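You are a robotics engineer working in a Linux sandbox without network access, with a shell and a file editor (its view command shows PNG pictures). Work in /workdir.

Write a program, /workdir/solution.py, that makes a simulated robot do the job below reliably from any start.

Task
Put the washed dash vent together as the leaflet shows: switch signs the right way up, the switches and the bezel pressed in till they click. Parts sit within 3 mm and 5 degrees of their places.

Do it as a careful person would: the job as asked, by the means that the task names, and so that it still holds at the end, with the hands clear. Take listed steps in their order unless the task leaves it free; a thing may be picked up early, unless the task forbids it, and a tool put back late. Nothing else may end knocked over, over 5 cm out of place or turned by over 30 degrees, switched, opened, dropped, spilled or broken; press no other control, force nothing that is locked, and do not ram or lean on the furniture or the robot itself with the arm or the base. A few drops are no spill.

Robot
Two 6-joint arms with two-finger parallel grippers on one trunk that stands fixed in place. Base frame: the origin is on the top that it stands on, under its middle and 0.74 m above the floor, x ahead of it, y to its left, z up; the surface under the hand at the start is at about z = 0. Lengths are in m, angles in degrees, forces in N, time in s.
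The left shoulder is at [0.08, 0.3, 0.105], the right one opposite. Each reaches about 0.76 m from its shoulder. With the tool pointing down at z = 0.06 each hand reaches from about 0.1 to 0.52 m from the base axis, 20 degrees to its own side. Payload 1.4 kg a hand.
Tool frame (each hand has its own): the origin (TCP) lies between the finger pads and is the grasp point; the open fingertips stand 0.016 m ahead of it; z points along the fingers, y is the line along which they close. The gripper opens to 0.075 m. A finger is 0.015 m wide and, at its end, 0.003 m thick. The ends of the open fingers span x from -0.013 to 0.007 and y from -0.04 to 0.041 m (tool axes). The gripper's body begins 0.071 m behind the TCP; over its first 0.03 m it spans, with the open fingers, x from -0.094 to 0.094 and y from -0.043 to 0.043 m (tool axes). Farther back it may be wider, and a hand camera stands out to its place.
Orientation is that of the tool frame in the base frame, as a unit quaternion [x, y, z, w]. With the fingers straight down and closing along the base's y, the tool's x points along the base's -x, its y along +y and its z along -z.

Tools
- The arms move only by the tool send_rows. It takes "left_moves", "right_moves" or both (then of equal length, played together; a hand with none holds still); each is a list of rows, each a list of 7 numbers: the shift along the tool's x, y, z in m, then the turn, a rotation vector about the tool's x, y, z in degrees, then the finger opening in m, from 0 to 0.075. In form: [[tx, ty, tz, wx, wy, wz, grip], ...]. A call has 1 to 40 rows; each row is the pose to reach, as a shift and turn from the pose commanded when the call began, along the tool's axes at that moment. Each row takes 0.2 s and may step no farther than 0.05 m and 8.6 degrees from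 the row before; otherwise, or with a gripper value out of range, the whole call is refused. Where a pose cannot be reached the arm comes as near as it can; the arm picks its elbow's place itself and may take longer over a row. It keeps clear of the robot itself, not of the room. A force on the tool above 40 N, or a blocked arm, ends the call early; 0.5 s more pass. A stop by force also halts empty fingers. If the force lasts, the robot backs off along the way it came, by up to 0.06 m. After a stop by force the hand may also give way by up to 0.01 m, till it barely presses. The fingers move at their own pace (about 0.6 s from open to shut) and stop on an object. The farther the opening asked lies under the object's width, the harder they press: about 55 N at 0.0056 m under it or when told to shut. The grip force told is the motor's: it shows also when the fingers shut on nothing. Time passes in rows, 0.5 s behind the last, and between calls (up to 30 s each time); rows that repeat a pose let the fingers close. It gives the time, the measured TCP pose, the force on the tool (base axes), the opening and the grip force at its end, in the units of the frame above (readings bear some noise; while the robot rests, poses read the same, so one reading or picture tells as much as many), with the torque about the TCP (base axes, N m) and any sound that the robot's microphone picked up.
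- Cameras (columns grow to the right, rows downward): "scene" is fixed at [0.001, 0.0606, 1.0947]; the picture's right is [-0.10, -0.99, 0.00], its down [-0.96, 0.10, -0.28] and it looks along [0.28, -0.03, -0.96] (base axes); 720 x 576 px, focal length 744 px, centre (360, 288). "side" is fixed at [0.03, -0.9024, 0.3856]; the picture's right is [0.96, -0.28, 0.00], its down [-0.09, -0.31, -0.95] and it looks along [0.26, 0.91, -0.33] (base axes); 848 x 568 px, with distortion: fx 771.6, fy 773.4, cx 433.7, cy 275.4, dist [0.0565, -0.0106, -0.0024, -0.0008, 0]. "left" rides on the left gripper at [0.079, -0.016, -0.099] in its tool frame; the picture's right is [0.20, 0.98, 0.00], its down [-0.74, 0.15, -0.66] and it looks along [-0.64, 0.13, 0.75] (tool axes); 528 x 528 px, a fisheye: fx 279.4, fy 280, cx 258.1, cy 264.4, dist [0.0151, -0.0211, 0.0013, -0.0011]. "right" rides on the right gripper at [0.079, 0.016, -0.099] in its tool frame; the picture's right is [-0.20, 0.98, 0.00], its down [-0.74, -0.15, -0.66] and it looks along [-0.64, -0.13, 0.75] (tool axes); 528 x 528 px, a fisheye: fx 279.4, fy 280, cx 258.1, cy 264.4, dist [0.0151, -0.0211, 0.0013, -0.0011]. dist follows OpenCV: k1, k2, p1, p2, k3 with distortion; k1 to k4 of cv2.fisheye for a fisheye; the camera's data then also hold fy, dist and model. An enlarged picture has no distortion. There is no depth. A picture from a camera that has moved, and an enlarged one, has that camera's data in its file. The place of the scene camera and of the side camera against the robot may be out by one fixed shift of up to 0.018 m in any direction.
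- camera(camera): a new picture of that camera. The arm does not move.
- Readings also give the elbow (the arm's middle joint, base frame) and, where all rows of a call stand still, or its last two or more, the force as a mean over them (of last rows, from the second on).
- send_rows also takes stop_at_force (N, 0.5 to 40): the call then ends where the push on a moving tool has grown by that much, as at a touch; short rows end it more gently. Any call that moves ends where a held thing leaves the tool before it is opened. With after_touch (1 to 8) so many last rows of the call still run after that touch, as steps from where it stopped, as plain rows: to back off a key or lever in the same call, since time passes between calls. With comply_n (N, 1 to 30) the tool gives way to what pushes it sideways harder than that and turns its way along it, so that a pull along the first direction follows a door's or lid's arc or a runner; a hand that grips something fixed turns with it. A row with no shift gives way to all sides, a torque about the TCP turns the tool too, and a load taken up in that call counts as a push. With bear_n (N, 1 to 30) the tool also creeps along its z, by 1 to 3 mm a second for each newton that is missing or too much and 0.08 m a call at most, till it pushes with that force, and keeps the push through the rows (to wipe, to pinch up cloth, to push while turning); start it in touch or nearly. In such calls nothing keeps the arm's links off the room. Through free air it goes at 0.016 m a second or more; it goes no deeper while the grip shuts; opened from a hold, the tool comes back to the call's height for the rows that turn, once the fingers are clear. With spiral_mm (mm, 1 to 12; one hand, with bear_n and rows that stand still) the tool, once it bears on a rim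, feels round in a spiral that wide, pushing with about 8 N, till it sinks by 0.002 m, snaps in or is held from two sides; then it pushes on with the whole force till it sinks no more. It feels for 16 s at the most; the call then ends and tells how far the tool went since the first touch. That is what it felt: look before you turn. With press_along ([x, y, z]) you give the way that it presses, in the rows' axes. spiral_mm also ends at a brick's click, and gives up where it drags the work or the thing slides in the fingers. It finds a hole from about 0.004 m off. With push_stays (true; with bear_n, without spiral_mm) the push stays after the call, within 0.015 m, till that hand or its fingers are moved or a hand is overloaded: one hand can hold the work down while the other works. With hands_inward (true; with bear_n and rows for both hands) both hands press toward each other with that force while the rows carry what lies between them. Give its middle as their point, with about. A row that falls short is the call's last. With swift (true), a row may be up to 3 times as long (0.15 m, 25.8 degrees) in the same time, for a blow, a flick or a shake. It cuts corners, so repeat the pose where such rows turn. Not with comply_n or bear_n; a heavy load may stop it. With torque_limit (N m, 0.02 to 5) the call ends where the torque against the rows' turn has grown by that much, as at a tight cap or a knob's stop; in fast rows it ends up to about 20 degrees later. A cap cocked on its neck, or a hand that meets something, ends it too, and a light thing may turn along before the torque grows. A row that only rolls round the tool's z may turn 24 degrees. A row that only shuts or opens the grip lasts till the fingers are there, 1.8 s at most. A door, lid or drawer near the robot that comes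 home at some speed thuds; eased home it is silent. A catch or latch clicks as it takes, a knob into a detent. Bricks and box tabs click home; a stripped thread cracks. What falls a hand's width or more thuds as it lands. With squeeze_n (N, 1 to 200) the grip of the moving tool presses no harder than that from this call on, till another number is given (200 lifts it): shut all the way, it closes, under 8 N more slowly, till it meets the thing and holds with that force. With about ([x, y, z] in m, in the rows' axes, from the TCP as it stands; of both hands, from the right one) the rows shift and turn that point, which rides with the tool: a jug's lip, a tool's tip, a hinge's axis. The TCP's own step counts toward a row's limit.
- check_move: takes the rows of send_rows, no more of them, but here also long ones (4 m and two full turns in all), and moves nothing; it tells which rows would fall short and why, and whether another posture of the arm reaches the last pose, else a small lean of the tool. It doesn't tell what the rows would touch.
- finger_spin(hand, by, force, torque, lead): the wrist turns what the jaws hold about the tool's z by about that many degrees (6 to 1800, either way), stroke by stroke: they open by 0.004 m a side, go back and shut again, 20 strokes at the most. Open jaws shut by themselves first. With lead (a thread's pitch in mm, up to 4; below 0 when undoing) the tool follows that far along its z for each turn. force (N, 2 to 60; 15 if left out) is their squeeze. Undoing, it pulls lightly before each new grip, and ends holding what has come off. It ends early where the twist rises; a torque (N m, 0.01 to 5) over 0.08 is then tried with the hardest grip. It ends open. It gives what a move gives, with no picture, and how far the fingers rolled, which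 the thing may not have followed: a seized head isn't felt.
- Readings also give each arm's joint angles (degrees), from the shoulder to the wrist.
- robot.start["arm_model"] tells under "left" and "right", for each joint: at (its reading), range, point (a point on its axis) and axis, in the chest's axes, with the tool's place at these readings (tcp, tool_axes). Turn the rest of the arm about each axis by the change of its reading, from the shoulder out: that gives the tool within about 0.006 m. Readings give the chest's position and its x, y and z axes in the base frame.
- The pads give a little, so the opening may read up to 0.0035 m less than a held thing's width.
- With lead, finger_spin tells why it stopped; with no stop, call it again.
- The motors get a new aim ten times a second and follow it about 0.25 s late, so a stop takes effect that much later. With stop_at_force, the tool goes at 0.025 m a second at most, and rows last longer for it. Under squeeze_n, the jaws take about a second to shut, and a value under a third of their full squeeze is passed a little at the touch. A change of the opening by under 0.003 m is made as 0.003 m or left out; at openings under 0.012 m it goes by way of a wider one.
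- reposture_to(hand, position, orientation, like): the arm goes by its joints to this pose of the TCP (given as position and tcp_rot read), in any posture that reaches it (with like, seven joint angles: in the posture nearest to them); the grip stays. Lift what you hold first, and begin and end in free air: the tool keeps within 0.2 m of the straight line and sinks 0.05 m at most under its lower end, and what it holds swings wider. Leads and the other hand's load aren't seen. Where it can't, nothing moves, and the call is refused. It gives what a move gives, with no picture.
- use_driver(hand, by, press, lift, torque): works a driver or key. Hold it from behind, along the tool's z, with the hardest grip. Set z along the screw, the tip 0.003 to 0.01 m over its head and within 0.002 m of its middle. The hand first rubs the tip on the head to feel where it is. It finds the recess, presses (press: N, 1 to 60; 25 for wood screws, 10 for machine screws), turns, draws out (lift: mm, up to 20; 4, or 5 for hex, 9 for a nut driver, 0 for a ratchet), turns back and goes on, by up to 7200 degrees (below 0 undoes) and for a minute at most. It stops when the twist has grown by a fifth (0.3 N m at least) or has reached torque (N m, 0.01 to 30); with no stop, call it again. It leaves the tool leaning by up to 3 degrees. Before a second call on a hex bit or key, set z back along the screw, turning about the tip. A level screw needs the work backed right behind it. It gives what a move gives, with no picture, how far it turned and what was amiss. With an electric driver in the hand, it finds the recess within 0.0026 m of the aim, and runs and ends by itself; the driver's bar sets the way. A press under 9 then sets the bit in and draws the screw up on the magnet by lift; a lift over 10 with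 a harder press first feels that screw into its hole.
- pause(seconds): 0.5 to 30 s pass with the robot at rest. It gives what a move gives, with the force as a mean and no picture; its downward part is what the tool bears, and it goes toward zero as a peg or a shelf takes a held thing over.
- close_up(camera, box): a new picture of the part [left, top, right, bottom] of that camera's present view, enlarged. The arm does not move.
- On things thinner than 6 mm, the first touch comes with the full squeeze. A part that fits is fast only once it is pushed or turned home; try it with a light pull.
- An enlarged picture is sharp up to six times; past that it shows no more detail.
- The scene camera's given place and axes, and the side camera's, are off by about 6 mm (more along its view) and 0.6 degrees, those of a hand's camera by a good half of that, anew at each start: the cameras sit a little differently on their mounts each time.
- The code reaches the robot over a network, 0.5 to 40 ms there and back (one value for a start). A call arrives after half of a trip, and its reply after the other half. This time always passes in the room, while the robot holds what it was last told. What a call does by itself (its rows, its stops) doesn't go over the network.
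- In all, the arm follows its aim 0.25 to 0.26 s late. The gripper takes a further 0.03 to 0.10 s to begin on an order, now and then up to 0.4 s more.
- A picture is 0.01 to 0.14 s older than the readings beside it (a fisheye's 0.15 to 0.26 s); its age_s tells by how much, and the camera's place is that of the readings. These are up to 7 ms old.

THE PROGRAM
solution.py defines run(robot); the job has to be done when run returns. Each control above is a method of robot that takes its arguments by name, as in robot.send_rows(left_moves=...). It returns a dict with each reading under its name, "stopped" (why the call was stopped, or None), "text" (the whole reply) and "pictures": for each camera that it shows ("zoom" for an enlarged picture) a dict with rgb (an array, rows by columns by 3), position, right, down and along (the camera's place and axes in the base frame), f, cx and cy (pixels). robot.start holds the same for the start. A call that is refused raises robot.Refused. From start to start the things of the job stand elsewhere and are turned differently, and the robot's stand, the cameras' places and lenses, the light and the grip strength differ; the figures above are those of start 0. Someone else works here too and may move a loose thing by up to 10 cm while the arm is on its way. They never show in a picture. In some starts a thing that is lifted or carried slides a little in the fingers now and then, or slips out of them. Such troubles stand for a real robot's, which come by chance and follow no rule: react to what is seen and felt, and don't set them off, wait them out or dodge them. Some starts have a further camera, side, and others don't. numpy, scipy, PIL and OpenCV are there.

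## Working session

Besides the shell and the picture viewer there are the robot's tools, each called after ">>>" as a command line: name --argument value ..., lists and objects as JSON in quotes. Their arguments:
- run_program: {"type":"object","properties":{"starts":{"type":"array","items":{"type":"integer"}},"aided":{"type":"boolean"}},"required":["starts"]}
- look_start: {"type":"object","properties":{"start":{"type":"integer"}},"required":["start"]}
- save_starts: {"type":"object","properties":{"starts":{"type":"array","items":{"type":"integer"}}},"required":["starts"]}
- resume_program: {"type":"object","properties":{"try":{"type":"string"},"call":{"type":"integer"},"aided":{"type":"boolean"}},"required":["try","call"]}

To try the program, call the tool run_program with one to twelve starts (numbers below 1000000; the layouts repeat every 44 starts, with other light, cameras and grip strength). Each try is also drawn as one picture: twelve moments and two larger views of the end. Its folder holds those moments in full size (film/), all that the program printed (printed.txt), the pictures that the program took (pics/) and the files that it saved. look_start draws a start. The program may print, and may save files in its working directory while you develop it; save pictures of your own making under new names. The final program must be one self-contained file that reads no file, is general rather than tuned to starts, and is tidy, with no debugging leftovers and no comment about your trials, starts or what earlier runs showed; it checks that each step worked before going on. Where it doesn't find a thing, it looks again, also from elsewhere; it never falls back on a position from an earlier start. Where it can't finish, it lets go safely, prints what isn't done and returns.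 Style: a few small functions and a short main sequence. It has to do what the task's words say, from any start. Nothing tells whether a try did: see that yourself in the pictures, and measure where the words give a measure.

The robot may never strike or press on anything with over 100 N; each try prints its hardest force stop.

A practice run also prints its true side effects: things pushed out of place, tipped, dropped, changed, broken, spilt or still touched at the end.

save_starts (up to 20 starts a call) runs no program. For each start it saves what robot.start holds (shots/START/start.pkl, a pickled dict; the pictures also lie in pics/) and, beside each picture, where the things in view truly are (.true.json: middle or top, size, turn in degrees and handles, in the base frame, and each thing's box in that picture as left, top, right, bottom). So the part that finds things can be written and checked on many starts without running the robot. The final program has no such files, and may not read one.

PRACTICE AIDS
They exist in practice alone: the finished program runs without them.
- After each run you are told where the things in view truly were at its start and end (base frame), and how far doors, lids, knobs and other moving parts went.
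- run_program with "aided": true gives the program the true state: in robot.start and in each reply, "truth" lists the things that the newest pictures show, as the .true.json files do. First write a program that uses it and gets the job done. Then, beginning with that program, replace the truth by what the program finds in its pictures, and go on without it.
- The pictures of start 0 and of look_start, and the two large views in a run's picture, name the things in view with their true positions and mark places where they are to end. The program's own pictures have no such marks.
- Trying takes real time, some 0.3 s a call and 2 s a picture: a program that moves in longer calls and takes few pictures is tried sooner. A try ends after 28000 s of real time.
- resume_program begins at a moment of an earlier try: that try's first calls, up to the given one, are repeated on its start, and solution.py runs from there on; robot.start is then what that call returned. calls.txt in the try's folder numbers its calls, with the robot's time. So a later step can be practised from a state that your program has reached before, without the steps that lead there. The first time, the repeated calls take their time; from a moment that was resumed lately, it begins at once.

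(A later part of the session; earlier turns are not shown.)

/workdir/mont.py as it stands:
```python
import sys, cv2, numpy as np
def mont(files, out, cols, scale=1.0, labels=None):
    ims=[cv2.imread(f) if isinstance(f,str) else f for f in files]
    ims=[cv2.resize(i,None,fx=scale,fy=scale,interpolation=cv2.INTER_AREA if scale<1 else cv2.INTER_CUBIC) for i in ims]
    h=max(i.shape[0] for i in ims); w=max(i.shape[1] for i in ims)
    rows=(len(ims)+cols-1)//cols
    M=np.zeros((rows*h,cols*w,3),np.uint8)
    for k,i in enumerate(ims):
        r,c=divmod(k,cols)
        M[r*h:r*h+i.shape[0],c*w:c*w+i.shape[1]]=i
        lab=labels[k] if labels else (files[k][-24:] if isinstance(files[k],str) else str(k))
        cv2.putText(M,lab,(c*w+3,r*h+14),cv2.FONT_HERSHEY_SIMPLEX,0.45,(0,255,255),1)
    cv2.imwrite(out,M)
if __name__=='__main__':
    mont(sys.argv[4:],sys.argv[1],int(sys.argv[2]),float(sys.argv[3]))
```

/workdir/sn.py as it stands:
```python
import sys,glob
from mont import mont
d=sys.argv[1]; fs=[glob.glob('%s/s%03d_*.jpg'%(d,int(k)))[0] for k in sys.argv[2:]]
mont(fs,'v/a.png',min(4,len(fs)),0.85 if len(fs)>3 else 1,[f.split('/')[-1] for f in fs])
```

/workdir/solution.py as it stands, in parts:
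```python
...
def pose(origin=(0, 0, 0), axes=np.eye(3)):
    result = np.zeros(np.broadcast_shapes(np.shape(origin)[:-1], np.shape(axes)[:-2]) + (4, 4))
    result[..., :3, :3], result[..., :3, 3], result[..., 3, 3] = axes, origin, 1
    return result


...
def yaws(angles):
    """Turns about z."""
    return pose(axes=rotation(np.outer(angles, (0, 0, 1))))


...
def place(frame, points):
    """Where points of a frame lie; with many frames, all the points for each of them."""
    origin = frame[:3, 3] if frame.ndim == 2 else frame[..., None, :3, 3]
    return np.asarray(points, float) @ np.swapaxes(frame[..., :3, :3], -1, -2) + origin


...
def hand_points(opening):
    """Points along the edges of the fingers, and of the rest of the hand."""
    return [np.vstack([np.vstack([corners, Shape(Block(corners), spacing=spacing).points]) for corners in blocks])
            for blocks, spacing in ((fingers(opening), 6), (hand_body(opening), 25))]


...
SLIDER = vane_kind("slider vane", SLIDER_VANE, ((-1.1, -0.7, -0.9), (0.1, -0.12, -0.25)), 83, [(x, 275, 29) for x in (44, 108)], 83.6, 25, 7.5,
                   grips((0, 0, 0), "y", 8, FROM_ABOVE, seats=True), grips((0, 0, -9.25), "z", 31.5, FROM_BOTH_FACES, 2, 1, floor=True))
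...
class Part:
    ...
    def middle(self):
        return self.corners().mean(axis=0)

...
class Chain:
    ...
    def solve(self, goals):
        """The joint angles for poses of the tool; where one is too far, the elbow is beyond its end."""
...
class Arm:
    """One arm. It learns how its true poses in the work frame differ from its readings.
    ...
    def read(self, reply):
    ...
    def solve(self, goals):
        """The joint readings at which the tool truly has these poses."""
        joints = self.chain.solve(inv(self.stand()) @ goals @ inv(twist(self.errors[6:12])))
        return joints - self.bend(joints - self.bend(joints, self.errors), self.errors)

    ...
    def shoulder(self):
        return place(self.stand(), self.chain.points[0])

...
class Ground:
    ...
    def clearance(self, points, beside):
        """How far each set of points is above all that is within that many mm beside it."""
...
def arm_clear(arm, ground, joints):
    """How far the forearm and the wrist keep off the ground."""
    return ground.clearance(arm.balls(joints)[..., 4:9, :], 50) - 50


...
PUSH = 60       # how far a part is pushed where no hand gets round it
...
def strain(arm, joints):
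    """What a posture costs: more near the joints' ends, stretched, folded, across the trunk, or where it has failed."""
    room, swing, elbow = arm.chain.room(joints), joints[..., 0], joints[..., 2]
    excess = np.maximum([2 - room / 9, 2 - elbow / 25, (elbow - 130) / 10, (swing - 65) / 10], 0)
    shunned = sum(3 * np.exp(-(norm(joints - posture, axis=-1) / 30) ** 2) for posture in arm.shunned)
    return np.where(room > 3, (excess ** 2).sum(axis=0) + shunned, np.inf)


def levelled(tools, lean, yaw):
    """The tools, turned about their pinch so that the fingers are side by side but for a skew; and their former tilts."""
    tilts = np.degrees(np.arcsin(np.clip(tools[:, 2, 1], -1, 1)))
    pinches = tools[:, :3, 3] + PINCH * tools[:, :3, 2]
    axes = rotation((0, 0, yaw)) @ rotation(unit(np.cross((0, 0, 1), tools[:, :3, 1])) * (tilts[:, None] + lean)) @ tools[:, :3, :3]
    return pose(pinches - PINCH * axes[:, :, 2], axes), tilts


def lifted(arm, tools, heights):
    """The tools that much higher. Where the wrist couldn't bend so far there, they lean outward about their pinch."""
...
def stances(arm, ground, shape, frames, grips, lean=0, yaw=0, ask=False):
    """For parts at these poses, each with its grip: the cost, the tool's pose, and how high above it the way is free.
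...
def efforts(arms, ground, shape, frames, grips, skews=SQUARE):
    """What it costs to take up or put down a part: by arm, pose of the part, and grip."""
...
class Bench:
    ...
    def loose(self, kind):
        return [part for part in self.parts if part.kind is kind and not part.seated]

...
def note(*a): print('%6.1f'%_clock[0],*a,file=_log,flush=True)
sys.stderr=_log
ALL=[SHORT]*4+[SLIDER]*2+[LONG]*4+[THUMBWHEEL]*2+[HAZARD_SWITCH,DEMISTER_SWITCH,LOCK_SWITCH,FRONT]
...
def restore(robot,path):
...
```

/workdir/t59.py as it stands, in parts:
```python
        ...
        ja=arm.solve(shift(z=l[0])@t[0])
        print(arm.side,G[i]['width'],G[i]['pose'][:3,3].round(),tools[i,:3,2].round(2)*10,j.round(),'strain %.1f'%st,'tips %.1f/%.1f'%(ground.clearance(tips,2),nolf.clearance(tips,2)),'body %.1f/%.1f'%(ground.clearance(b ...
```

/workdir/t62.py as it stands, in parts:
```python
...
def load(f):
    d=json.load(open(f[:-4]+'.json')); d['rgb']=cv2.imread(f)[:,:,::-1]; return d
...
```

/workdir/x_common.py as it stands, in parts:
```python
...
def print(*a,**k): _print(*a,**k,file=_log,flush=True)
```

>>> run_program --starts '[40,42,43,39,34,36,37,38]' --aided true

```text
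start 40: the program ran to its end; ended at 997 s after 4690 calls; force stops 0; side effects: none; picture: runs/058_start40/film.png
truly, at the start (base frame, m): short vane middle [0.24, -0.245, 0.016], turned -90.0 degrees; short vane middle [0.272, -0.245, 0.016], turned -90.0 degrees; short vane middle [0.304, -0.245, 0.016], turned -90.0 degrees; short vane middle [0.336, -0.245, 0.016], turned -90.0 degrees; long vane middle [0.25, 0.305, 0.017], turned -90.0 degrees; long vane middle [0.282, 0.305, 0.017], turned -90.0 degrees; long vane middle [0.346, 0.305, 0.017], turned -90.0 degrees; long vane middle [0.41, 0.305, 0.017], turned -90.0 degrees; slider vane middle [0.207, 0.223, 0.006], turned 163.0 degrees; slider vane middle [0.49, 0.261, 0.004], turned 172.0 degrees; vent thumbwheel middle [0.142, -0.153, 0.015], turned -70.0 degrees; vent thumbwheel middle [0.252, -0.15, 0.015], turned -60.0 degrees; hazard switch middle [0.489, -0.105, 0.014], turned -96.0 degrees; demister switch middle [0.573, -0.215, 0.014], turned -157.0 degrees; lock switch middle [0.522, -0.041, 0.014], turned -56.0 degrees; vent bezel middle [0.39, 0.065, 0.009], turned 85.0 degrees
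truly, at the end (base frame, m): short vane middle [0.271, -0.018, 0.031], turned 180.0 degrees; short vane middle [0.27, 0.116, 0.031], turned 180.0 degrees; short vane middle [0.269, 0.078, 0.031], turned 180.0 degrees; short vane middle [0.269, -0.056, 0.031], turned 180.0 degrees; long vane middle [0.25, 0.305, 0.017], turned -90.0 degrees; long vane middle [0.282, 0.305, 0.017], turned -90.0 degrees; long vane middle [0.346, 0.305, 0.017], turned -90.0 degrees; long vane middle [0.41, 0.305, 0.017], turned -90.0 degrees; slider vane middle [0.207, 0.223, 0.006], turned 163.0 degrees; slider vane middle [0.27, 0.097, 0.063], turned 90.0 degrees; vent thumbwheel middle [0.142, -0.153, 0.015], turned -70.0 degrees; vent thumbwheel middle [0.252, -0.15, 0.015], turned -60.0 degrees; hazard switch middle [0.489, -0.105, 0.014], turned -96.0 degrees; demister switch middle [0.573, -0.215, 0.014], turned -157.0 degrees; lock switch middle [0.522, -0.041, 0.014], turned -56.0 degrees; vent bezel middle [0.39, 0.065, 0.009], turned 85.0 degrees
setback: no grip gets the slider vane to its place
setback: no grip gets the slider vane to its place
setback: no grip gets the slider vane to its place
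setback: no grip gets the slider vane to its place
setback: no grip gets the slider vane to its place
setback: no grip gets the slider vane to its place
setback: the left hand has no room at the slider vane
setback: no grip gets the slider vane to its place
setback: no grip gets the slider vane to its place
setback: no grip gets the slider vane to its place
setback: no grip gets the slider vane to its place
setback: no grip gets the slider vane to its place
setback: the left hand has no room at the slider vane
setback: no grip gets the slider vane to its place
setback: no grip gets the slider vane to its place
setback: no grip gets the slider vane to its place
not done: bezel, slider vane, hazard switch, demister switch, lock switch, long vane, thumbwheel

start 42: the program ran to its end; ended at 1314 s after 5854 calls; force stops 0; side effects: none; picture: runs/058_start42/film.png
truly, at the start (base frame, m): short vane middle [0.24, -0.145, 0.016], turned -90.0 degrees; short vane middle [0.272, -0.145, 0.016], turned -90.0 degrees; short vane middle [0.304, -0.145, 0.016], turned -90.0 degrees; short vane middle [0.336, -0.145, 0.016], turned -90.0 degrees; long vane middle [0.25, 0.405, 0.017], turned -90.0 degrees; long vane middle [0.282, 0.405, 0.017], turned -90.0 degrees; long vane middle [0.346, 0.405, 0.017], turned -90.0 degrees; long vane middle [0.41, 0.405, 0.017], turned -90.0 degrees; slider vane middle [0.491, 0.402, 0.004], turned 89.0 degrees; slider vane middle [0.217, 0.325, 0.004], turned 6.0 degrees; vent thumbwheel middle [0.531, -0.11, 0.015], turned 133.0 degrees; vent thumbwheel middle [0.474, -0.271, 0.015], turned 137.0 degrees; hazard switch middle [0.542, -0.206, 0.014], turned -27.0 degrees; demister switch middle [0.584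, -0.262, 0.014], turned 166.0 degrees; lock switch middle [0.435, -0.093, 0.016], turned -90.0 degrees; vent bezel middle [0.442, 0.117, 0.009], turned 74.0 degrees
truly, at the end (base frame, m): short vane middle [0.271, 0.216, 0.031], turned 0.0 degrees; short vane middle [0.271, 0.178, 0.031], turned 0.0 degrees; short vane middle [0.27, 0.082, 0.031], turned 0.0 degrees; short vane middle [0.27, 0.044, 0.031], turned -180.0 degrees; long vane middle [0.247, 0.197, 0.06], turned 90.0 degrees; long vane middle [0.293, 0.063, 0.06], turned 90.0 degrees; long vane middle [0.247, 0.062, 0.06], turned -90.0 degrees; long vane middle [0.293, 0.197, 0.06], turned 90.0 degrees; slider vane middle [0.27, 0.197, 0.063], turned -90.0 degrees; slider vane middle [0.27, 0.063, 0.063], turned 90.0 degrees; vent thumbwheel middle [0.27, -0.001, 0.062], turned 90.0 degrees; vent thumbwheel middle [0.27, 0.261, 0.062], turned -90.0 degrees; hazard switch middle [0.297, 0.13, 0.066], turned -90.0 degrees; demister switch middle [0.27, 0.13, 0.066], turned -90.0 degrees; lock switch middle [0.243, 0.13, 0.066], turned -90.0 degrees; vent bezel middle [0.27, 0.13, 0.066], turned 90.0 degrees
setback: the left arm fell short (None)
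setback: no grip gets the long vane to its place
the vent is put together

start 43: the program ran to its end; ended at 1238 s after 7124 calls; force stops 0; side effects: none; picture: runs/058_start43/film.png
truly, at the start (base frame, m): short vane middle [0.19, -0.095, 0.016], turned -90.0 degrees; short vane middle [0.222, -0.095, 0.016], turned -90.0 degrees; short vane middle [0.254, -0.095, 0.016], turned -90.0 degrees; short vane middle [0.286, -0.095, 0.016], turned -90.0 degrees; long vane middle [0.2, 0.455, 0.017], turned -90.0 degrees; long vane middle [0.232, 0.455, 0.017], turned -90.0 degrees; long vane middle [0.296, 0.455, 0.017], turned -90.0 degrees; long vane middle [0.36, 0.455, 0.017], turned -90.0 degrees; slider vane middle [0.454, 0.438, 0.004], turned 87.0 degrees; slider vane middle [0.328, 0.455, 0.02], turned -90.0 degrees; vent thumbwheel middle [-0.006, 0.115, 0.015], turned -83.0 degrees; vent thumbwheel middle [0.046, 0.104, 0.015], turned 176.0 degrees; hazard switch middle [0.344, -0.221, 0.014], turned 10.0 degrees; demister switch middle [0.35, -0.281, 0.014], turned -150.0 degrees; lock switch middle [0.385, -0.043, 0.016], turned -90.0 degrees; vent bezel middle [0.376, 0.18, 0.009], turned -89.0 degrees
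truly, at the end (base frame, m): short vane middle [0.219, 0.266, 0.031], turned 0.0 degrees; short vane middle [0.22, 0.228, 0.031], turned 0.0 degrees; short vane middle [0.22, 0.132, 0.031], turned 0.0 degrees; short vane middle [0.22, 0.094, 0.031], turned 0.0 degrees; long vane middle [0.197, 0.112, 0.06], turned 90.0 degrees; long vane middle [0.197, 0.247, 0.06], turned 90.0 degrees; long vane middle [0.243, 0.114, 0.06], turned 90.0 degrees; long vane middle [0.243, 0.246, 0.06], turned 90.0 degrees; slider vane middle [0.22, 0.112, 0.063], turned 90.0 degrees; slider vane middle [0.22, 0.246, 0.063], turned 90.0 degrees; vent thumbwheel middle [0.22, 0.311, 0.062], turned -91.0 degrees; vent thumbwheel middle [0.22, 0.049, 0.062], turned -90.0 degrees; hazard switch middle [0.247, 0.18, 0.066], turned -90.0 degrees; demister switch middle [0.22, 0.18, 0.066], turned -90.0 degrees; lock switch middle [0.193, 0.18, 0.066], turned -91.0 degrees; vent bezel middle [0.22, 0.18, 0.066], turned -90.0 degrees
setback: the thumbwheel doesn't go in
the vent is put together

start 39: the program ran to its end; ended at 1457 s after 6638 calls; force stops 0; side effects: none; picture: runs/058_start39/film.png
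truly, at the start (base frame, m): short vane middle [0.24, -0.245, 0.016], turned -90.0 degrees; short vane middle [0.272, -0.245, 0.016], turned -90.0 degrees; short vane middle [0.304, -0.245, 0.016], turned -90.0 degrees; short vane middle [0.336, -0.245, 0.016], turned -90.0 degrees; long vane middle [0.25, 0.305, 0.017], turned -90.0 degrees; long vane middle [0.282, 0.305, 0.017], turned -90.0 degrees; long vane middle [0.346, 0.305, 0.017], turned -90.0 degrees; long vane middle [0.41, 0.305, 0.017], turned -90.0 degrees; slider vane middle [0.493, 0.381, 0.004], turned -115.0 degrees; slider vane middle [0.377, 0.007, 0.004], turned 75.0 degrees; vent thumbwheel middle [0.1, -0.075, 0.015], turned 90.0 degrees; vent thumbwheel middle [0.39, -0.379, 0.015], turned 173.0 degrees; hazard switch middle [0.501, -0.243, 0.014], turned -34.0 degrees; demister switch middle [0.564, -0.33, 0.014], turned 34.0 degrees; lock switch middle [0.487, -0.175, 0.014], turned -38.0 degrees; vent bezel middle [0.48, 0.012, 0.009], turned 89.0 degrees
truly, at the end (base frame, m): short vane middle [0.27, -0.056, 0.031], turned -180.0 degrees; short vane middle [0.27, 0.116, 0.031], turned -180.0 degrees; short vane middle [0.27, 0.078, 0.031], turned -180.0 degrees; short vane middle [0.27, -0.018, 0.031], turned -180.0 degrees; long vane middle [0.293, 0.097, 0.06], turned 90.0 degrees; long vane middle [0.247, 0.096, 0.06], turned 90.0 degrees; long vane middle [0.293, -0.038, 0.06], turned -90.0 degrees; long vane middle [0.247, -0.037, 0.06], turned 90.0 degrees; slider vane middle [0.27, -0.037, 0.063], turned 90.0 degrees; slider vane middle [0.27, 0.097, 0.063], turned 90.0 degrees; vent thumbwheel middle [0.27, 0.161, 0.062], turned 91.0 degrees; vent thumbwheel middle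 [0.27, -0.101, 0.062], turned 89.0 degrees; hazard switch middle [0.297, 0.03, 0.066], turned -90.0 degrees; demister switch middle [0.27, 0.03, 0.066], turned -90.0 degrees; lock switch middle [0.243, 0.03, 0.066], turned -90.0 degrees; vent bezel middle [0.27, 0.03, 0.066], turned 90.0 degrees
setback: the left hand doesn't get to the bezel
setback: the right hand doesn't get to the bezel
the vent is put together

start 34: the program ran to its end; ended at 1124 s after 6361 calls; force stops 0; side effects: none; picture: runs/058_start34/film.png
truly, at the start (base frame, m): short vane middle [0.24, -0.345, 0.016], turned -90.0 degrees; short vane middle [0.272, -0.345, 0.016], turned -90.0 degrees; short vane middle [0.304, -0.345, 0.016], turned -90.0 degrees; short vane middle [0.336, -0.345, 0.016], turned -90.0 degrees; long vane middle [0.25, 0.205, 0.017], turned -90.0 degrees; long vane middle [0.282, 0.205, 0.017], turned -90.0 degrees; long vane middle [0.346, 0.205, 0.017], turned -90.0 degrees; long vane middle [0.41, 0.205, 0.017], turned -90.0 degrees; slider vane middle [0.371, 0.332, 0.004], turned -44.0 degrees; slider vane middle [0.12, 0.003, 0.004], turned -168.0 degrees; vent thumbwheel middle [0.154, -0.092, 0.015], turned 122.0 degrees; vent thumbwheel middle [0.117, -0.14, 0.015], turned -165.0 degrees; hazard switch middle [0.435, -0.345, 0.016], turned -90.0 degrees; demister switch middle [0.551, -0.379, 0.014], turned -151.0 degrees; lock switch middle [0.53, -0.267, 0.014], turned -115.0 degrees; vent bezel middle [0.439, -0.053, 0.009], turned 80.0 degrees
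truly, at the end (base frame, m): short vane middle [0.27, 0.016, 0.031], turned 0.0 degrees; short vane middle [0.27, -0.022, 0.031], turned 180.0 degrees; short vane middle [0.271, -0.156, 0.031], turned 0.0 degrees; short vane middle [0.271, -0.118, 0.031], turned -180.0 degrees; long vane middle [0.247, -0.004, 0.06], turned -90.0 degrees; long vane middle [0.293, -0.137, 0.06], turned -90.0 degrees; long vane middle [0.247, -0.137, 0.06], turned -90.0 degrees; long vane middle [0.293, -0.004, 0.06], turned -90.0 degrees; slider vane middle [0.27, -0.003, 0.063], turned 90.0 degrees; slider vane middle [0.27, -0.137, 0.063], turned 90.0 degrees; vent thumbwheel middle [0.27, 0.061, 0.062], turned 90.0 degrees; vent thumbwheel middle [0.27, -0.202, 0.062], turned 90.0 degrees; hazard switch middle [0.297, -0.07, 0.066], turned -90.0 degrees; demister switch middle [0.27, -0.07, 0.066], turned -90.0 degrees; lock switch middle [0.243, -0.07, 0.066], turned -90.0 degrees; vent bezel middle [0.27, -0.07, 0.066], turned 90.0 degrees
setback: the left arm was stopped (stopped in row 3 (left hand): the held thing left the tool; the commanded pose is now the measured one)
the vent is put together

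start 36: the program ran to its end; ended at 1273 s after 6907 calls; force stops 0; side effects: none; picture: runs/058_start36/film.png
truly, at the start (base frame, m): short vane middle [0.24, -0.395, 0.016], turned -90.0 degrees; short vane middle [0.272, -0.395, 0.016], turned -90.0 degrees; short vane middle [0.304, -0.395, 0.016], turned -90.0 degrees; short vane middle [0.336, -0.395, 0.016], turned -90.0 degrees; long vane middle [0.25, 0.155, 0.017], turned -90.0 degrees; long vane middle [0.282, 0.155, 0.017], turned -90.0 degrees; long vane middle [0.346, 0.155, 0.017], turned -90.0 degrees; long vane middle [0.41, 0.155, 0.017], turned -90.0 degrees; slider vane middle [0.179, 0.185, 0.004], turned 130.0 degrees; slider vane middle [0.506, -0.041, 0.004], turned 92.0 degrees; vent thumbwheel middle [0.517, -0.201, 0.015], turned 173.0 degrees; vent thumbwheel middle [0.627, -0.447, 0.015], turned -77.0 degrees; hazard switch middle [0.522, -0.4, 0.014], turned 76.0 degrees; demister switch middle [0.379, -0.521, 0.014], turned -152.0 degrees; lock switch middle [0.497, -0.281, 0.014], turned 84.0 degrees; vent bezel middle [0.413, -0.073, 0.009], turned -88.0 degrees
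truly, at the end (base frame, m): short vane middle [0.27, -0.072, 0.031], turned 0.0 degrees; short vane middle [0.269, -0.206, 0.031], turned 0.0 degrees; short vane middle [0.27, -0.168, 0.031], turned 180.0 degrees; short vane middle [0.271, -0.034, 0.031], turned 0.0 degrees; long vane middle [0.247, -0.187, 0.06], turned -90.0 degrees; long vane middle [0.293, -0.054, 0.06], turned -90.0 degrees; long vane middle [0.247, -0.054, 0.06], turned -90.0 degrees; long vane middle [0.293, -0.188, 0.06], turned -90.0 degrees; slider vane middle [0.27, -0.187, 0.063], turned 90.0 degrees; slider vane middle [0.27, -0.053, 0.063], turned 90.0 degrees; vent thumbwheel middle [0.27, -0.251, 0.062], turned 89.0 degrees; vent thumbwheel middle [0.27, 0.011, 0.062], turned -90.0 degrees; hazard switch middle [0.297, -0.12, 0.066], turned -90.0 degrees; demister switch middle [0.27, -0.12, 0.066], turned -90.0 degrees; lock switch middle [0.243, -0.12, 0.066], turned -90.0 degrees; vent bezel middle [0.27, -0.12, 0.066], turned -90.0 degrees
setback: the lock switch is not where it was
the vent is put together

start 37: the program ran to its end; ended at 1309 s after 5914 calls; force stops 0; side effects: none; picture: runs/058_start37/film.png
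truly, at the start (base frame, m): short vane middle [0.24, -0.445, 0.016], turned -90.0 degrees; short vane middle [0.272, -0.445, 0.016], turned -90.0 degrees; short vane middle [0.304, -0.445, 0.016], turned -90.0 degrees; short vane middle [0.336, -0.445, 0.016], turned -90.0 degrees; long vane middle [0.25, 0.105, 0.017], turned -90.0 degrees; long vane middle [0.282, 0.105, 0.017], turned -90.0 degrees; long vane middle [0.346, 0.105, 0.017], turned -90.0 degrees; long vane middle [0.41, 0.105, 0.017], turned -90.0 degrees; slider vane middle [0.1, 0.106, 0.004], turned -142.0 degrees; slider vane middle [0.376, 0.191, 0.004], turned -163.0 degrees; vent thumbwheel middle [0.518, -0.224, 0.015], turned -155.0 degrees; vent thumbwheel middle [0.146, -0.125, 0.015], turned 112.0 degrees; hazard switch middle [0.553, -0.452, 0.014], turned -56.0 degrees; demister switch middle [0.61, -0.462, 0.014], turned 105.0 degrees; lock switch middle [0.521, -0.298, 0.014], turned -1.0 degrees; vent bezel middle [0.419, -0.162, 0.009], turned -88.0 degrees
truly, at the end (base frame, m): short vane middle [0.27, -0.084, 0.031], turned 0.0 degrees; short vane middle [0.271, -0.256, 0.031], turned 0.0 degrees; short vane middle [0.27, -0.122, 0.031], turned 0.0 degrees; short vane middle [0.27, -0.218, 0.031], turned 0.0 degrees; long vane middle [0.293, -0.102, 0.06], turned -90.0 degrees; long vane middle [0.247, -0.103, 0.06], turned -90.0 degrees; long vane middle [0.293, -0.237, 0.06], turned -90.0 degrees; long vane middle [0.247, -0.237, 0.06], turned -90.0 degrees; slider vane middle [0.27, -0.237, 0.063], turned 90.0 degrees; slider vane middle [0.27, -0.103, 0.063], turned 90.0 degrees; vent thumbwheel middle [0.27, -0.301, 0.062], turned 91.0 degrees; vent thumbwheel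 middle [0.27, -0.039, 0.062], turned 90.0 degrees; hazard switch middle [0.297, -0.17, 0.066], turned -90.0 degrees; demister switch middle [0.27, -0.17, 0.066], turned -90.0 degrees; lock switch middle [0.243, -0.17, 0.066], turned -90.0 degrees; vent bezel middle [0.27, -0.17, 0.066], turned -90.0 degrees
the vent is put together

start 38: the program ran to its end; ended at 1379 s after 6852 calls; force stops 0; side effects: none; picture: runs/058_start38/film.png
truly, at the start (base frame, m): short vane middle [0.24, -0.245, 0.016], turned -90.0 degrees; short vane middle [0.272, -0.245, 0.016], turned -90.0 degrees; short vane middle [0.304, -0.245, 0.016], turned -90.0 degrees; short vane middle [0.336, -0.245, 0.016], turned -90.0 degrees; long vane middle [0.25, 0.305, 0.017], turned -90.0 degrees; long vane middle [0.282, 0.305, 0.017], turned -90.0 degrees; long vane middle [0.346, 0.305, 0.017], turned -90.0 degrees; long vane middle [0.41, 0.305, 0.017], turned -90.0 degrees; slider vane middle [0.498, 0.27, 0.004], turned -65.0 degrees; slider vane middle [0.091, 0.166, 0.004], turned 24.0 degrees; vent thumbwheel middle [0.259, -0.402, 0.015], turned -120.0 degrees; vent thumbwheel middle [0.506, -0.132, 0.015], turned 170.0 degrees; hazard switch middle [0.435, -0.245, 0.016], turned -90.0 degrees; demister switch middle [0.532, -0.366, 0.014], turned 52.0 degrees; lock switch middle [0.435, -0.193, 0.016], turned -90.0 degrees; vent bezel middle [0.414, 0.018, 0.009], turned 93.0 degrees
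truly, at the end (base frame, m): short vane middle [0.27, -0.056, 0.031], turned 180.0 degrees; short vane middle [0.269, 0.078, 0.031], turned 180.0 degrees; short vane middle [0.271, 0.116, 0.031], turned 180.0 degrees; short vane middle [0.27, -0.018, 0.031], turned -180.0 degrees; long vane middle [0.247, 0.098, 0.06], turned -90.0 degrees; long vane middle [0.247, -0.038, 0.06], turned -90.0 degrees; long vane middle [0.293, -0.037, 0.06], turned 90.0 degrees; long vane middle [0.293, 0.098, 0.06], turned -90.0 degrees; slider vane middle [0.27, 0.097, 0.063], turned 90.0 degrees; slider vane middle [0.27, -0.038, 0.063], turned 90.0 degrees; vent thumbwheel middle [0.27, 0.161, 0.062], turned -90.0 degrees; vent thumbwheel middle [0.27, -0.102, 0.062], turned 90.0 degrees; hazard switch middle [0.297, 0.03, 0.066], turned -90.0 degrees; demister switch middle [0.27, 0.03, 0.066], turned -90.0 degrees; lock switch middle [0.243, 0.03, 0.066], turned -90.0 degrees; vent bezel middle [0.27, 0.03, 0.066], turned 90.0 degrees
the vent is put together
```

```bash
cd /workdir; n=$(grep -n "done slider" runs/058_start40/log.txt | head -1 | cut -d: -f1); tail -n +$n runs/058_start40/log.txt | grep -v "reach\|examine\|locate\|survey" | cut -c1-165 | head -24; grep "SETBACK" -B6 runs/058_start39/log.txt | cut -c1-170 | grep -v "\[s"
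```

```text
 385.2 done slider vane [ 0. 67.] real 656
 385.2 state 2978
 387.7   sight any 0.70 0.55 first 0.69 0.36
 387.7   sight slider vane 0.70 0.55 308 [ 0.2 -0.9 -2.6 16.   0.3 -1. ] TRUE [-63. 193.   6.] err [-0.1  0.3  0.8] tilt 94/94 yaw 163
         [s060_sight]
 387.7   awkward inf
 387.7   pushes 120 [inf inf inf inf inf inf inf inf inf inf]
 387.7   pushes 120 [inf inf inf inf inf inf inf inf inf inf]
 387.7 plan slider vane cost inf first inf
 387.7 SETBACK Setback('no grip gets the slider vane to its place') [('install', 1951), ('advance', 1917), ('next_step', 1907), ('plan', 1148)]
 416.0   sight any 0.63 0.60 first 0.48 0.39
 416.0   sight slider vane 0.63 0.60 320 [-0.3 -3.  -3.1 11.5  1.7 -3.1] TRUE [-63. 193.   6.] err [-0.3 -1.9 -0.5] tilt 94/90 yaw 163
         [s061_sight]
 416.0   awkward inf
 416.0   pushes 60 [inf inf inf inf inf inf inf inf inf inf]
 416.0   pushes 60 [inf inf inf inf inf inf inf inf inf inf]
 416.0 plan slider vane cost inf first inf
 416.0 SETBACK Setback('no grip gets the slider vane to its place') [('install', 1951), ('advance', 1917), ('next_step', 1907), ('plan', 1148)]
 456.4   sight any 0.65 0.61 first 0.57 0.52
 456.4   sight slider vane 0.65 0.61 319 [-0.2 -1.9 -1.3  3.7  0.4 -0.8] TRUE [-63. 193.   6.] err [ 0.1 -1.1 -0.3] tilt 94/90 yaw 163
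         [s062_sight]
 456.4   awkward inf
 456.4   pushes 120 [inf inf inf inf inf inf inf inf inf inf]
 456.4   pushes 120 [inf inf inf inf inf inf inf inf inf inf]
1322.3     reach [ 2.3 -1.5  1.2  0.1  0.4  0.1] lag [-0.8 -0.9 -0.   0.1 -0.8 -0.3] short [-0.2 -0.2 -0.1 -0.1  0.9 -0.2]
1322.3   sight bezel 0.84 0.81 500 [ 0.   0.4 -0.8 -0.1  0.2  0. ] TRUE [210. -18.   9.] err [ 0.3 -0.  -0.6] tilt 0/0 yaw 89
1323.8     reach [-0.6 -3.2 -1.5  0.3 -0.2  0.1] lag [-1.  -0.   1.7 -1.2  0.7 -0.5] short [-0.5 -0.2  0.7 -0.2 -0.1 -0.1]
1324.7     reach [ 3.7 -1.1  2.  -0.2  0.5  0.3] lag [-1.1 -0.9  1.3 -0.7 -0.1 -0.3] short [-0.5 -0.3 -0.4 -0.2 -0.  -0.2]
1325.7     reach [-3.5 -3.5 -3.9  0.5 -0.6 -0. ] lag [-0.9 -0.8  0.6 -0.9 -0.  -0.3] short [-0.3 -0.   1.6 -0.5 -0.  -0.1]
1325.7 SETBACK Setback("the left hand doesn't get to the bezel") [('install', 1951), ('advance', 1921), ('pick', 1706), ('come_to', 1699)]
--
1353.5     reach [-3.1 -2.3  0.2  0.2  0.1  0.2] lag [ 2.2 -1.4  2.2 -2.2  0.3  0.4] short [ 0.5 -0.4  1.2 -1.2  0.1  0.1]
1353.5   sight bezel 0.89 0.88 500 [ 0.1 -0.2 -1.6 -0.1  0.   0. ] TRUE [210. -18.   9.] err [-0.  -1.4 -1.6] tilt 0/0 yaw 89
1355.2     reach [-3.5 -3.6  0.1  0.2  0.1  0.4] lag [ 1.6 -0.2  1.8 -2.1  0.3  0.2] short [ 1.  -0.2  0.8 -1.1  0.2  0.1]
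1356.2     reach [-1.8 -2.6  1.2  0.3  0.   0.2] lag [ 1.9 -0.8  2.1 -2.5 -0.   0.2] short [ 0.3 -0.2  0.3 -0.4 -0.2  0.1]
1357.1     reach [ 3.2 -5.3  5.7  0.6  0.6  0.1] lag [ 1.7 -0.8  0.6 -0.8 -0.2  0.3] short [ 0.8 -0.2 -1.5  0.9  0.2  0.1]
1357.1 SETBACK Setback("the right hand doesn't get to the bezel") [('install', 1951), ('advance', 1921), ('pick', 1706), ('come_to', 1699)]
```

```bash
cd /workdir && cat > t67.py <<'EOF'
import sys,pickle; sys.argv=['x']
exec(open('solution.py').read().replace("sys.stderr=_log",""))
class R: 
    start={}; Refused=Exception
bench=restore(R(),'/workdir/runs/058_start40/state_2978.pkl')
Arm.meets_body=lambda s,p: False
part=bench.loose(SLIDER)[0]
k=pickle.load(open('runs/058_start40/s060_sight.pkl','rb')); part.frame=inv(k['back'])@k['items'][0][1]
print(part.frame.round(2))
ground=bench.ground(part); G=part.kind.grips
for arm in bench.arms:
    print(arm.side, arm.shoulder())
    tools,tilts=levelled(part.frame@G['pose'],0,0); out=[]
    for i in range(len(G)):
        ax=part.frame@G['pose'][i]
        if not(ax[2,2]<-0.5 and abs(ax[2,1])<0.5): continue
        j=arm.solve(tools[i]); st=strain(arm,j)
        if not np.isfinite(st): continue
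        tips,body=(place(tools[i],p) for p in hand_points(round(G[i]['width']+12)))
        c,t,l=stances(arm,ground,part.shape,part.frame[None],G[i:i+1])
        ja=arm.solve(lifted(arm,t[0],l[0]))
        out.append((-min(ground.clearance(tips,2),ground.clearance(body,4)-4),(G[i]['width'],G[i]['pose'][:3,3].round(),(tools[i,:3,2]*10).round(),j.round(),'strain %.1f'%st,'tips %.1f'%ground.clearance(tips,2),'body %.1f'%ground.clearance(body,4),'arm %.0f'%arm_clear(arm,ground,j),'lift %.0f'%l[0],'above %.1f'%strain(arm,ja))))
    for o in sorted(out,key=lambda o:o[0])[:8]: print('  ',*o[1])
points=place(part.frame,part.shape.points)
for a in range(0,360,30):
    way=yaws([a])[0,:3,0]
    inline = (points - part.middle())[abs(np.cross(points - part.middle(), way)[:, 2]) < 8]
    behind, path = part.middle() * (1, 1, 0) + way * ((inline @ way).min() - 16), pose(np.outer(np.linspace(0.2, 1, 5) * PUSH, way))
    print(a,behind,ground.clearance(place(path,points),2),ground.clearance(place(path,behind[None]),2),'%.1f'%efforts(bench.arms, ground, part.shape, path[-1:] @ part.frame, part.kind.grips).min())
print(bench.arms[0].chain.limits)
EOF
python3 t67.py; python3 sn.py runs/058_start40 60 61
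```

```text
[[ -0.9  -0.    0.3 -60.3]
 [  0.3   0.1   0.9 202.1]
 [ -0.1   1.   -0.1   6.2]
 [  0.    0.    0.    1. ]]
left [-201.4  273.2   59.9]
   25.0 [-23.  13. -13.] [ 4. -1. -9.] [ 31. -29. 150.  35.  97.  10.] strain 3.9 tips -11.8 body 10.3 arm 74 lift 102 above 0.0
   25.0 [ 26.  14. -13.] [ -1.   0. -10.] [ 29.  -8. 139.  55.  91.   8.] strain 0.7 tips -15.5 body -6.0 arm 52 lift 53 above 0.1
   31.5 [ 0. 13. -9.] [  1.  -0. -10.] [ 28. -13. 140.  49.  93.   8.] strain 1.0 tips -19.3 body 3.4 arm 69 lift 70 above 0.0
   8.0 [-50.  14.  -8.] [  1.  -0. -10.] [ 26.  -2. 130.  48.  92.   5.] strain 0.0 tips -19.5 body 6.0 arm 74 lift 71 above 0.0
   8.0 [-48.  14.  -8.] [  2.  -1. -10.] [ 27. -13. 138.  40.  94.   6.] strain 0.7 tips -20.5 body 10.4 arm 77 lift 69 above 0.0
   25.0 [-26.  14. -13.] [  2.  -1. -10.] [ 29. -18. 142.  41.  95.   9.] strain 1.5 tips -20.8 body 9.4 arm 76 lift 81 above 0.0
   8.0 [-45.  13.  -8.] [ 4. -1. -9.] [ 28. -23. 147.  32.  96.   7.] strain 2.8 tips -21.4 body 11.3 arm 75 lift 62 above 0.0
   8.0 [-43.  12.  -8.] [ 5. -2. -8.] [ 31. -35. 155.  26.  99.   9.] strain 6.3 tips -22.2 body 20.5 arm 67 lift 100 above 0.0
right [-210.9 -331.3   63.3]
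0 [-123.4  195.7    0. ] [-19.1 -19.2 -19.2 -19.2 -19.2] [0. 0. 0. 0. 0.] 7.3
30 [-104.   171.6    0. ] [  1.2 -10.8 -22.  -27.6 -27.8] [0. 0. 0. 0. 0.] 6.1
60 [-80.6 163.9   0. ] [ -9.3 -10.2 -19.5 -25.5 -26.9] [0. 0. 0. 0. 0.] 4.1
90 [-62.3 158.2   0. ] [  1.2  -6.8 -18.3 -22.3 -22.3] [0. 0. 0. 0. 0.] 2.1
120 [-37.  151.8   0. ] [ 1.2  1.2 -5.6 -5.3 -4.4] [-7.  0.  0.  0.  0.] 2.6
150 [ -6.1 163.2   0. ] [1.2 1.2 1.2 1.2 1.2] [-27.   0.   0.   0.   0.] 11.3
180 [ -4.7 195.7   0. ] [0.3 1.  1.2 1.2 1.2] [0. 0. 0. 0. 0.] inf
210 [-34.3 211.8   0. ] [ 0.1  0.2 -0.5  0.5  1.2] [0. 0. 0. 0. 0.] 5.4
240 [-46.7 222.7   0. ] [-19.  -60.  -60.5 -61.3 -61.2] [0. 0. 0. 0. 0.] 4.6
270 [-62.3 227.3   0. ] [-19.6 -60.7 -61.  -63.6 -65.7] [0. 0. 0. 0. 0.] 5.7
300 [-79.4 225.2   0. ] [-19.5 -60.2 -62.  -62.7 -66.1] [0. 0. 0. 0. 0.] 25.9
330 [-115.9  226.6    0. ] [-19.2 -19.8 -59.5 -60.8 -62.2] [0. 0. 0. 0. 0.] inf
[[-148.  173.]
 [ -88.  118.]
 [   2.  175.]
 [ -88.   88.]
 [   2.  178.]
 [-118.  118.]]
```

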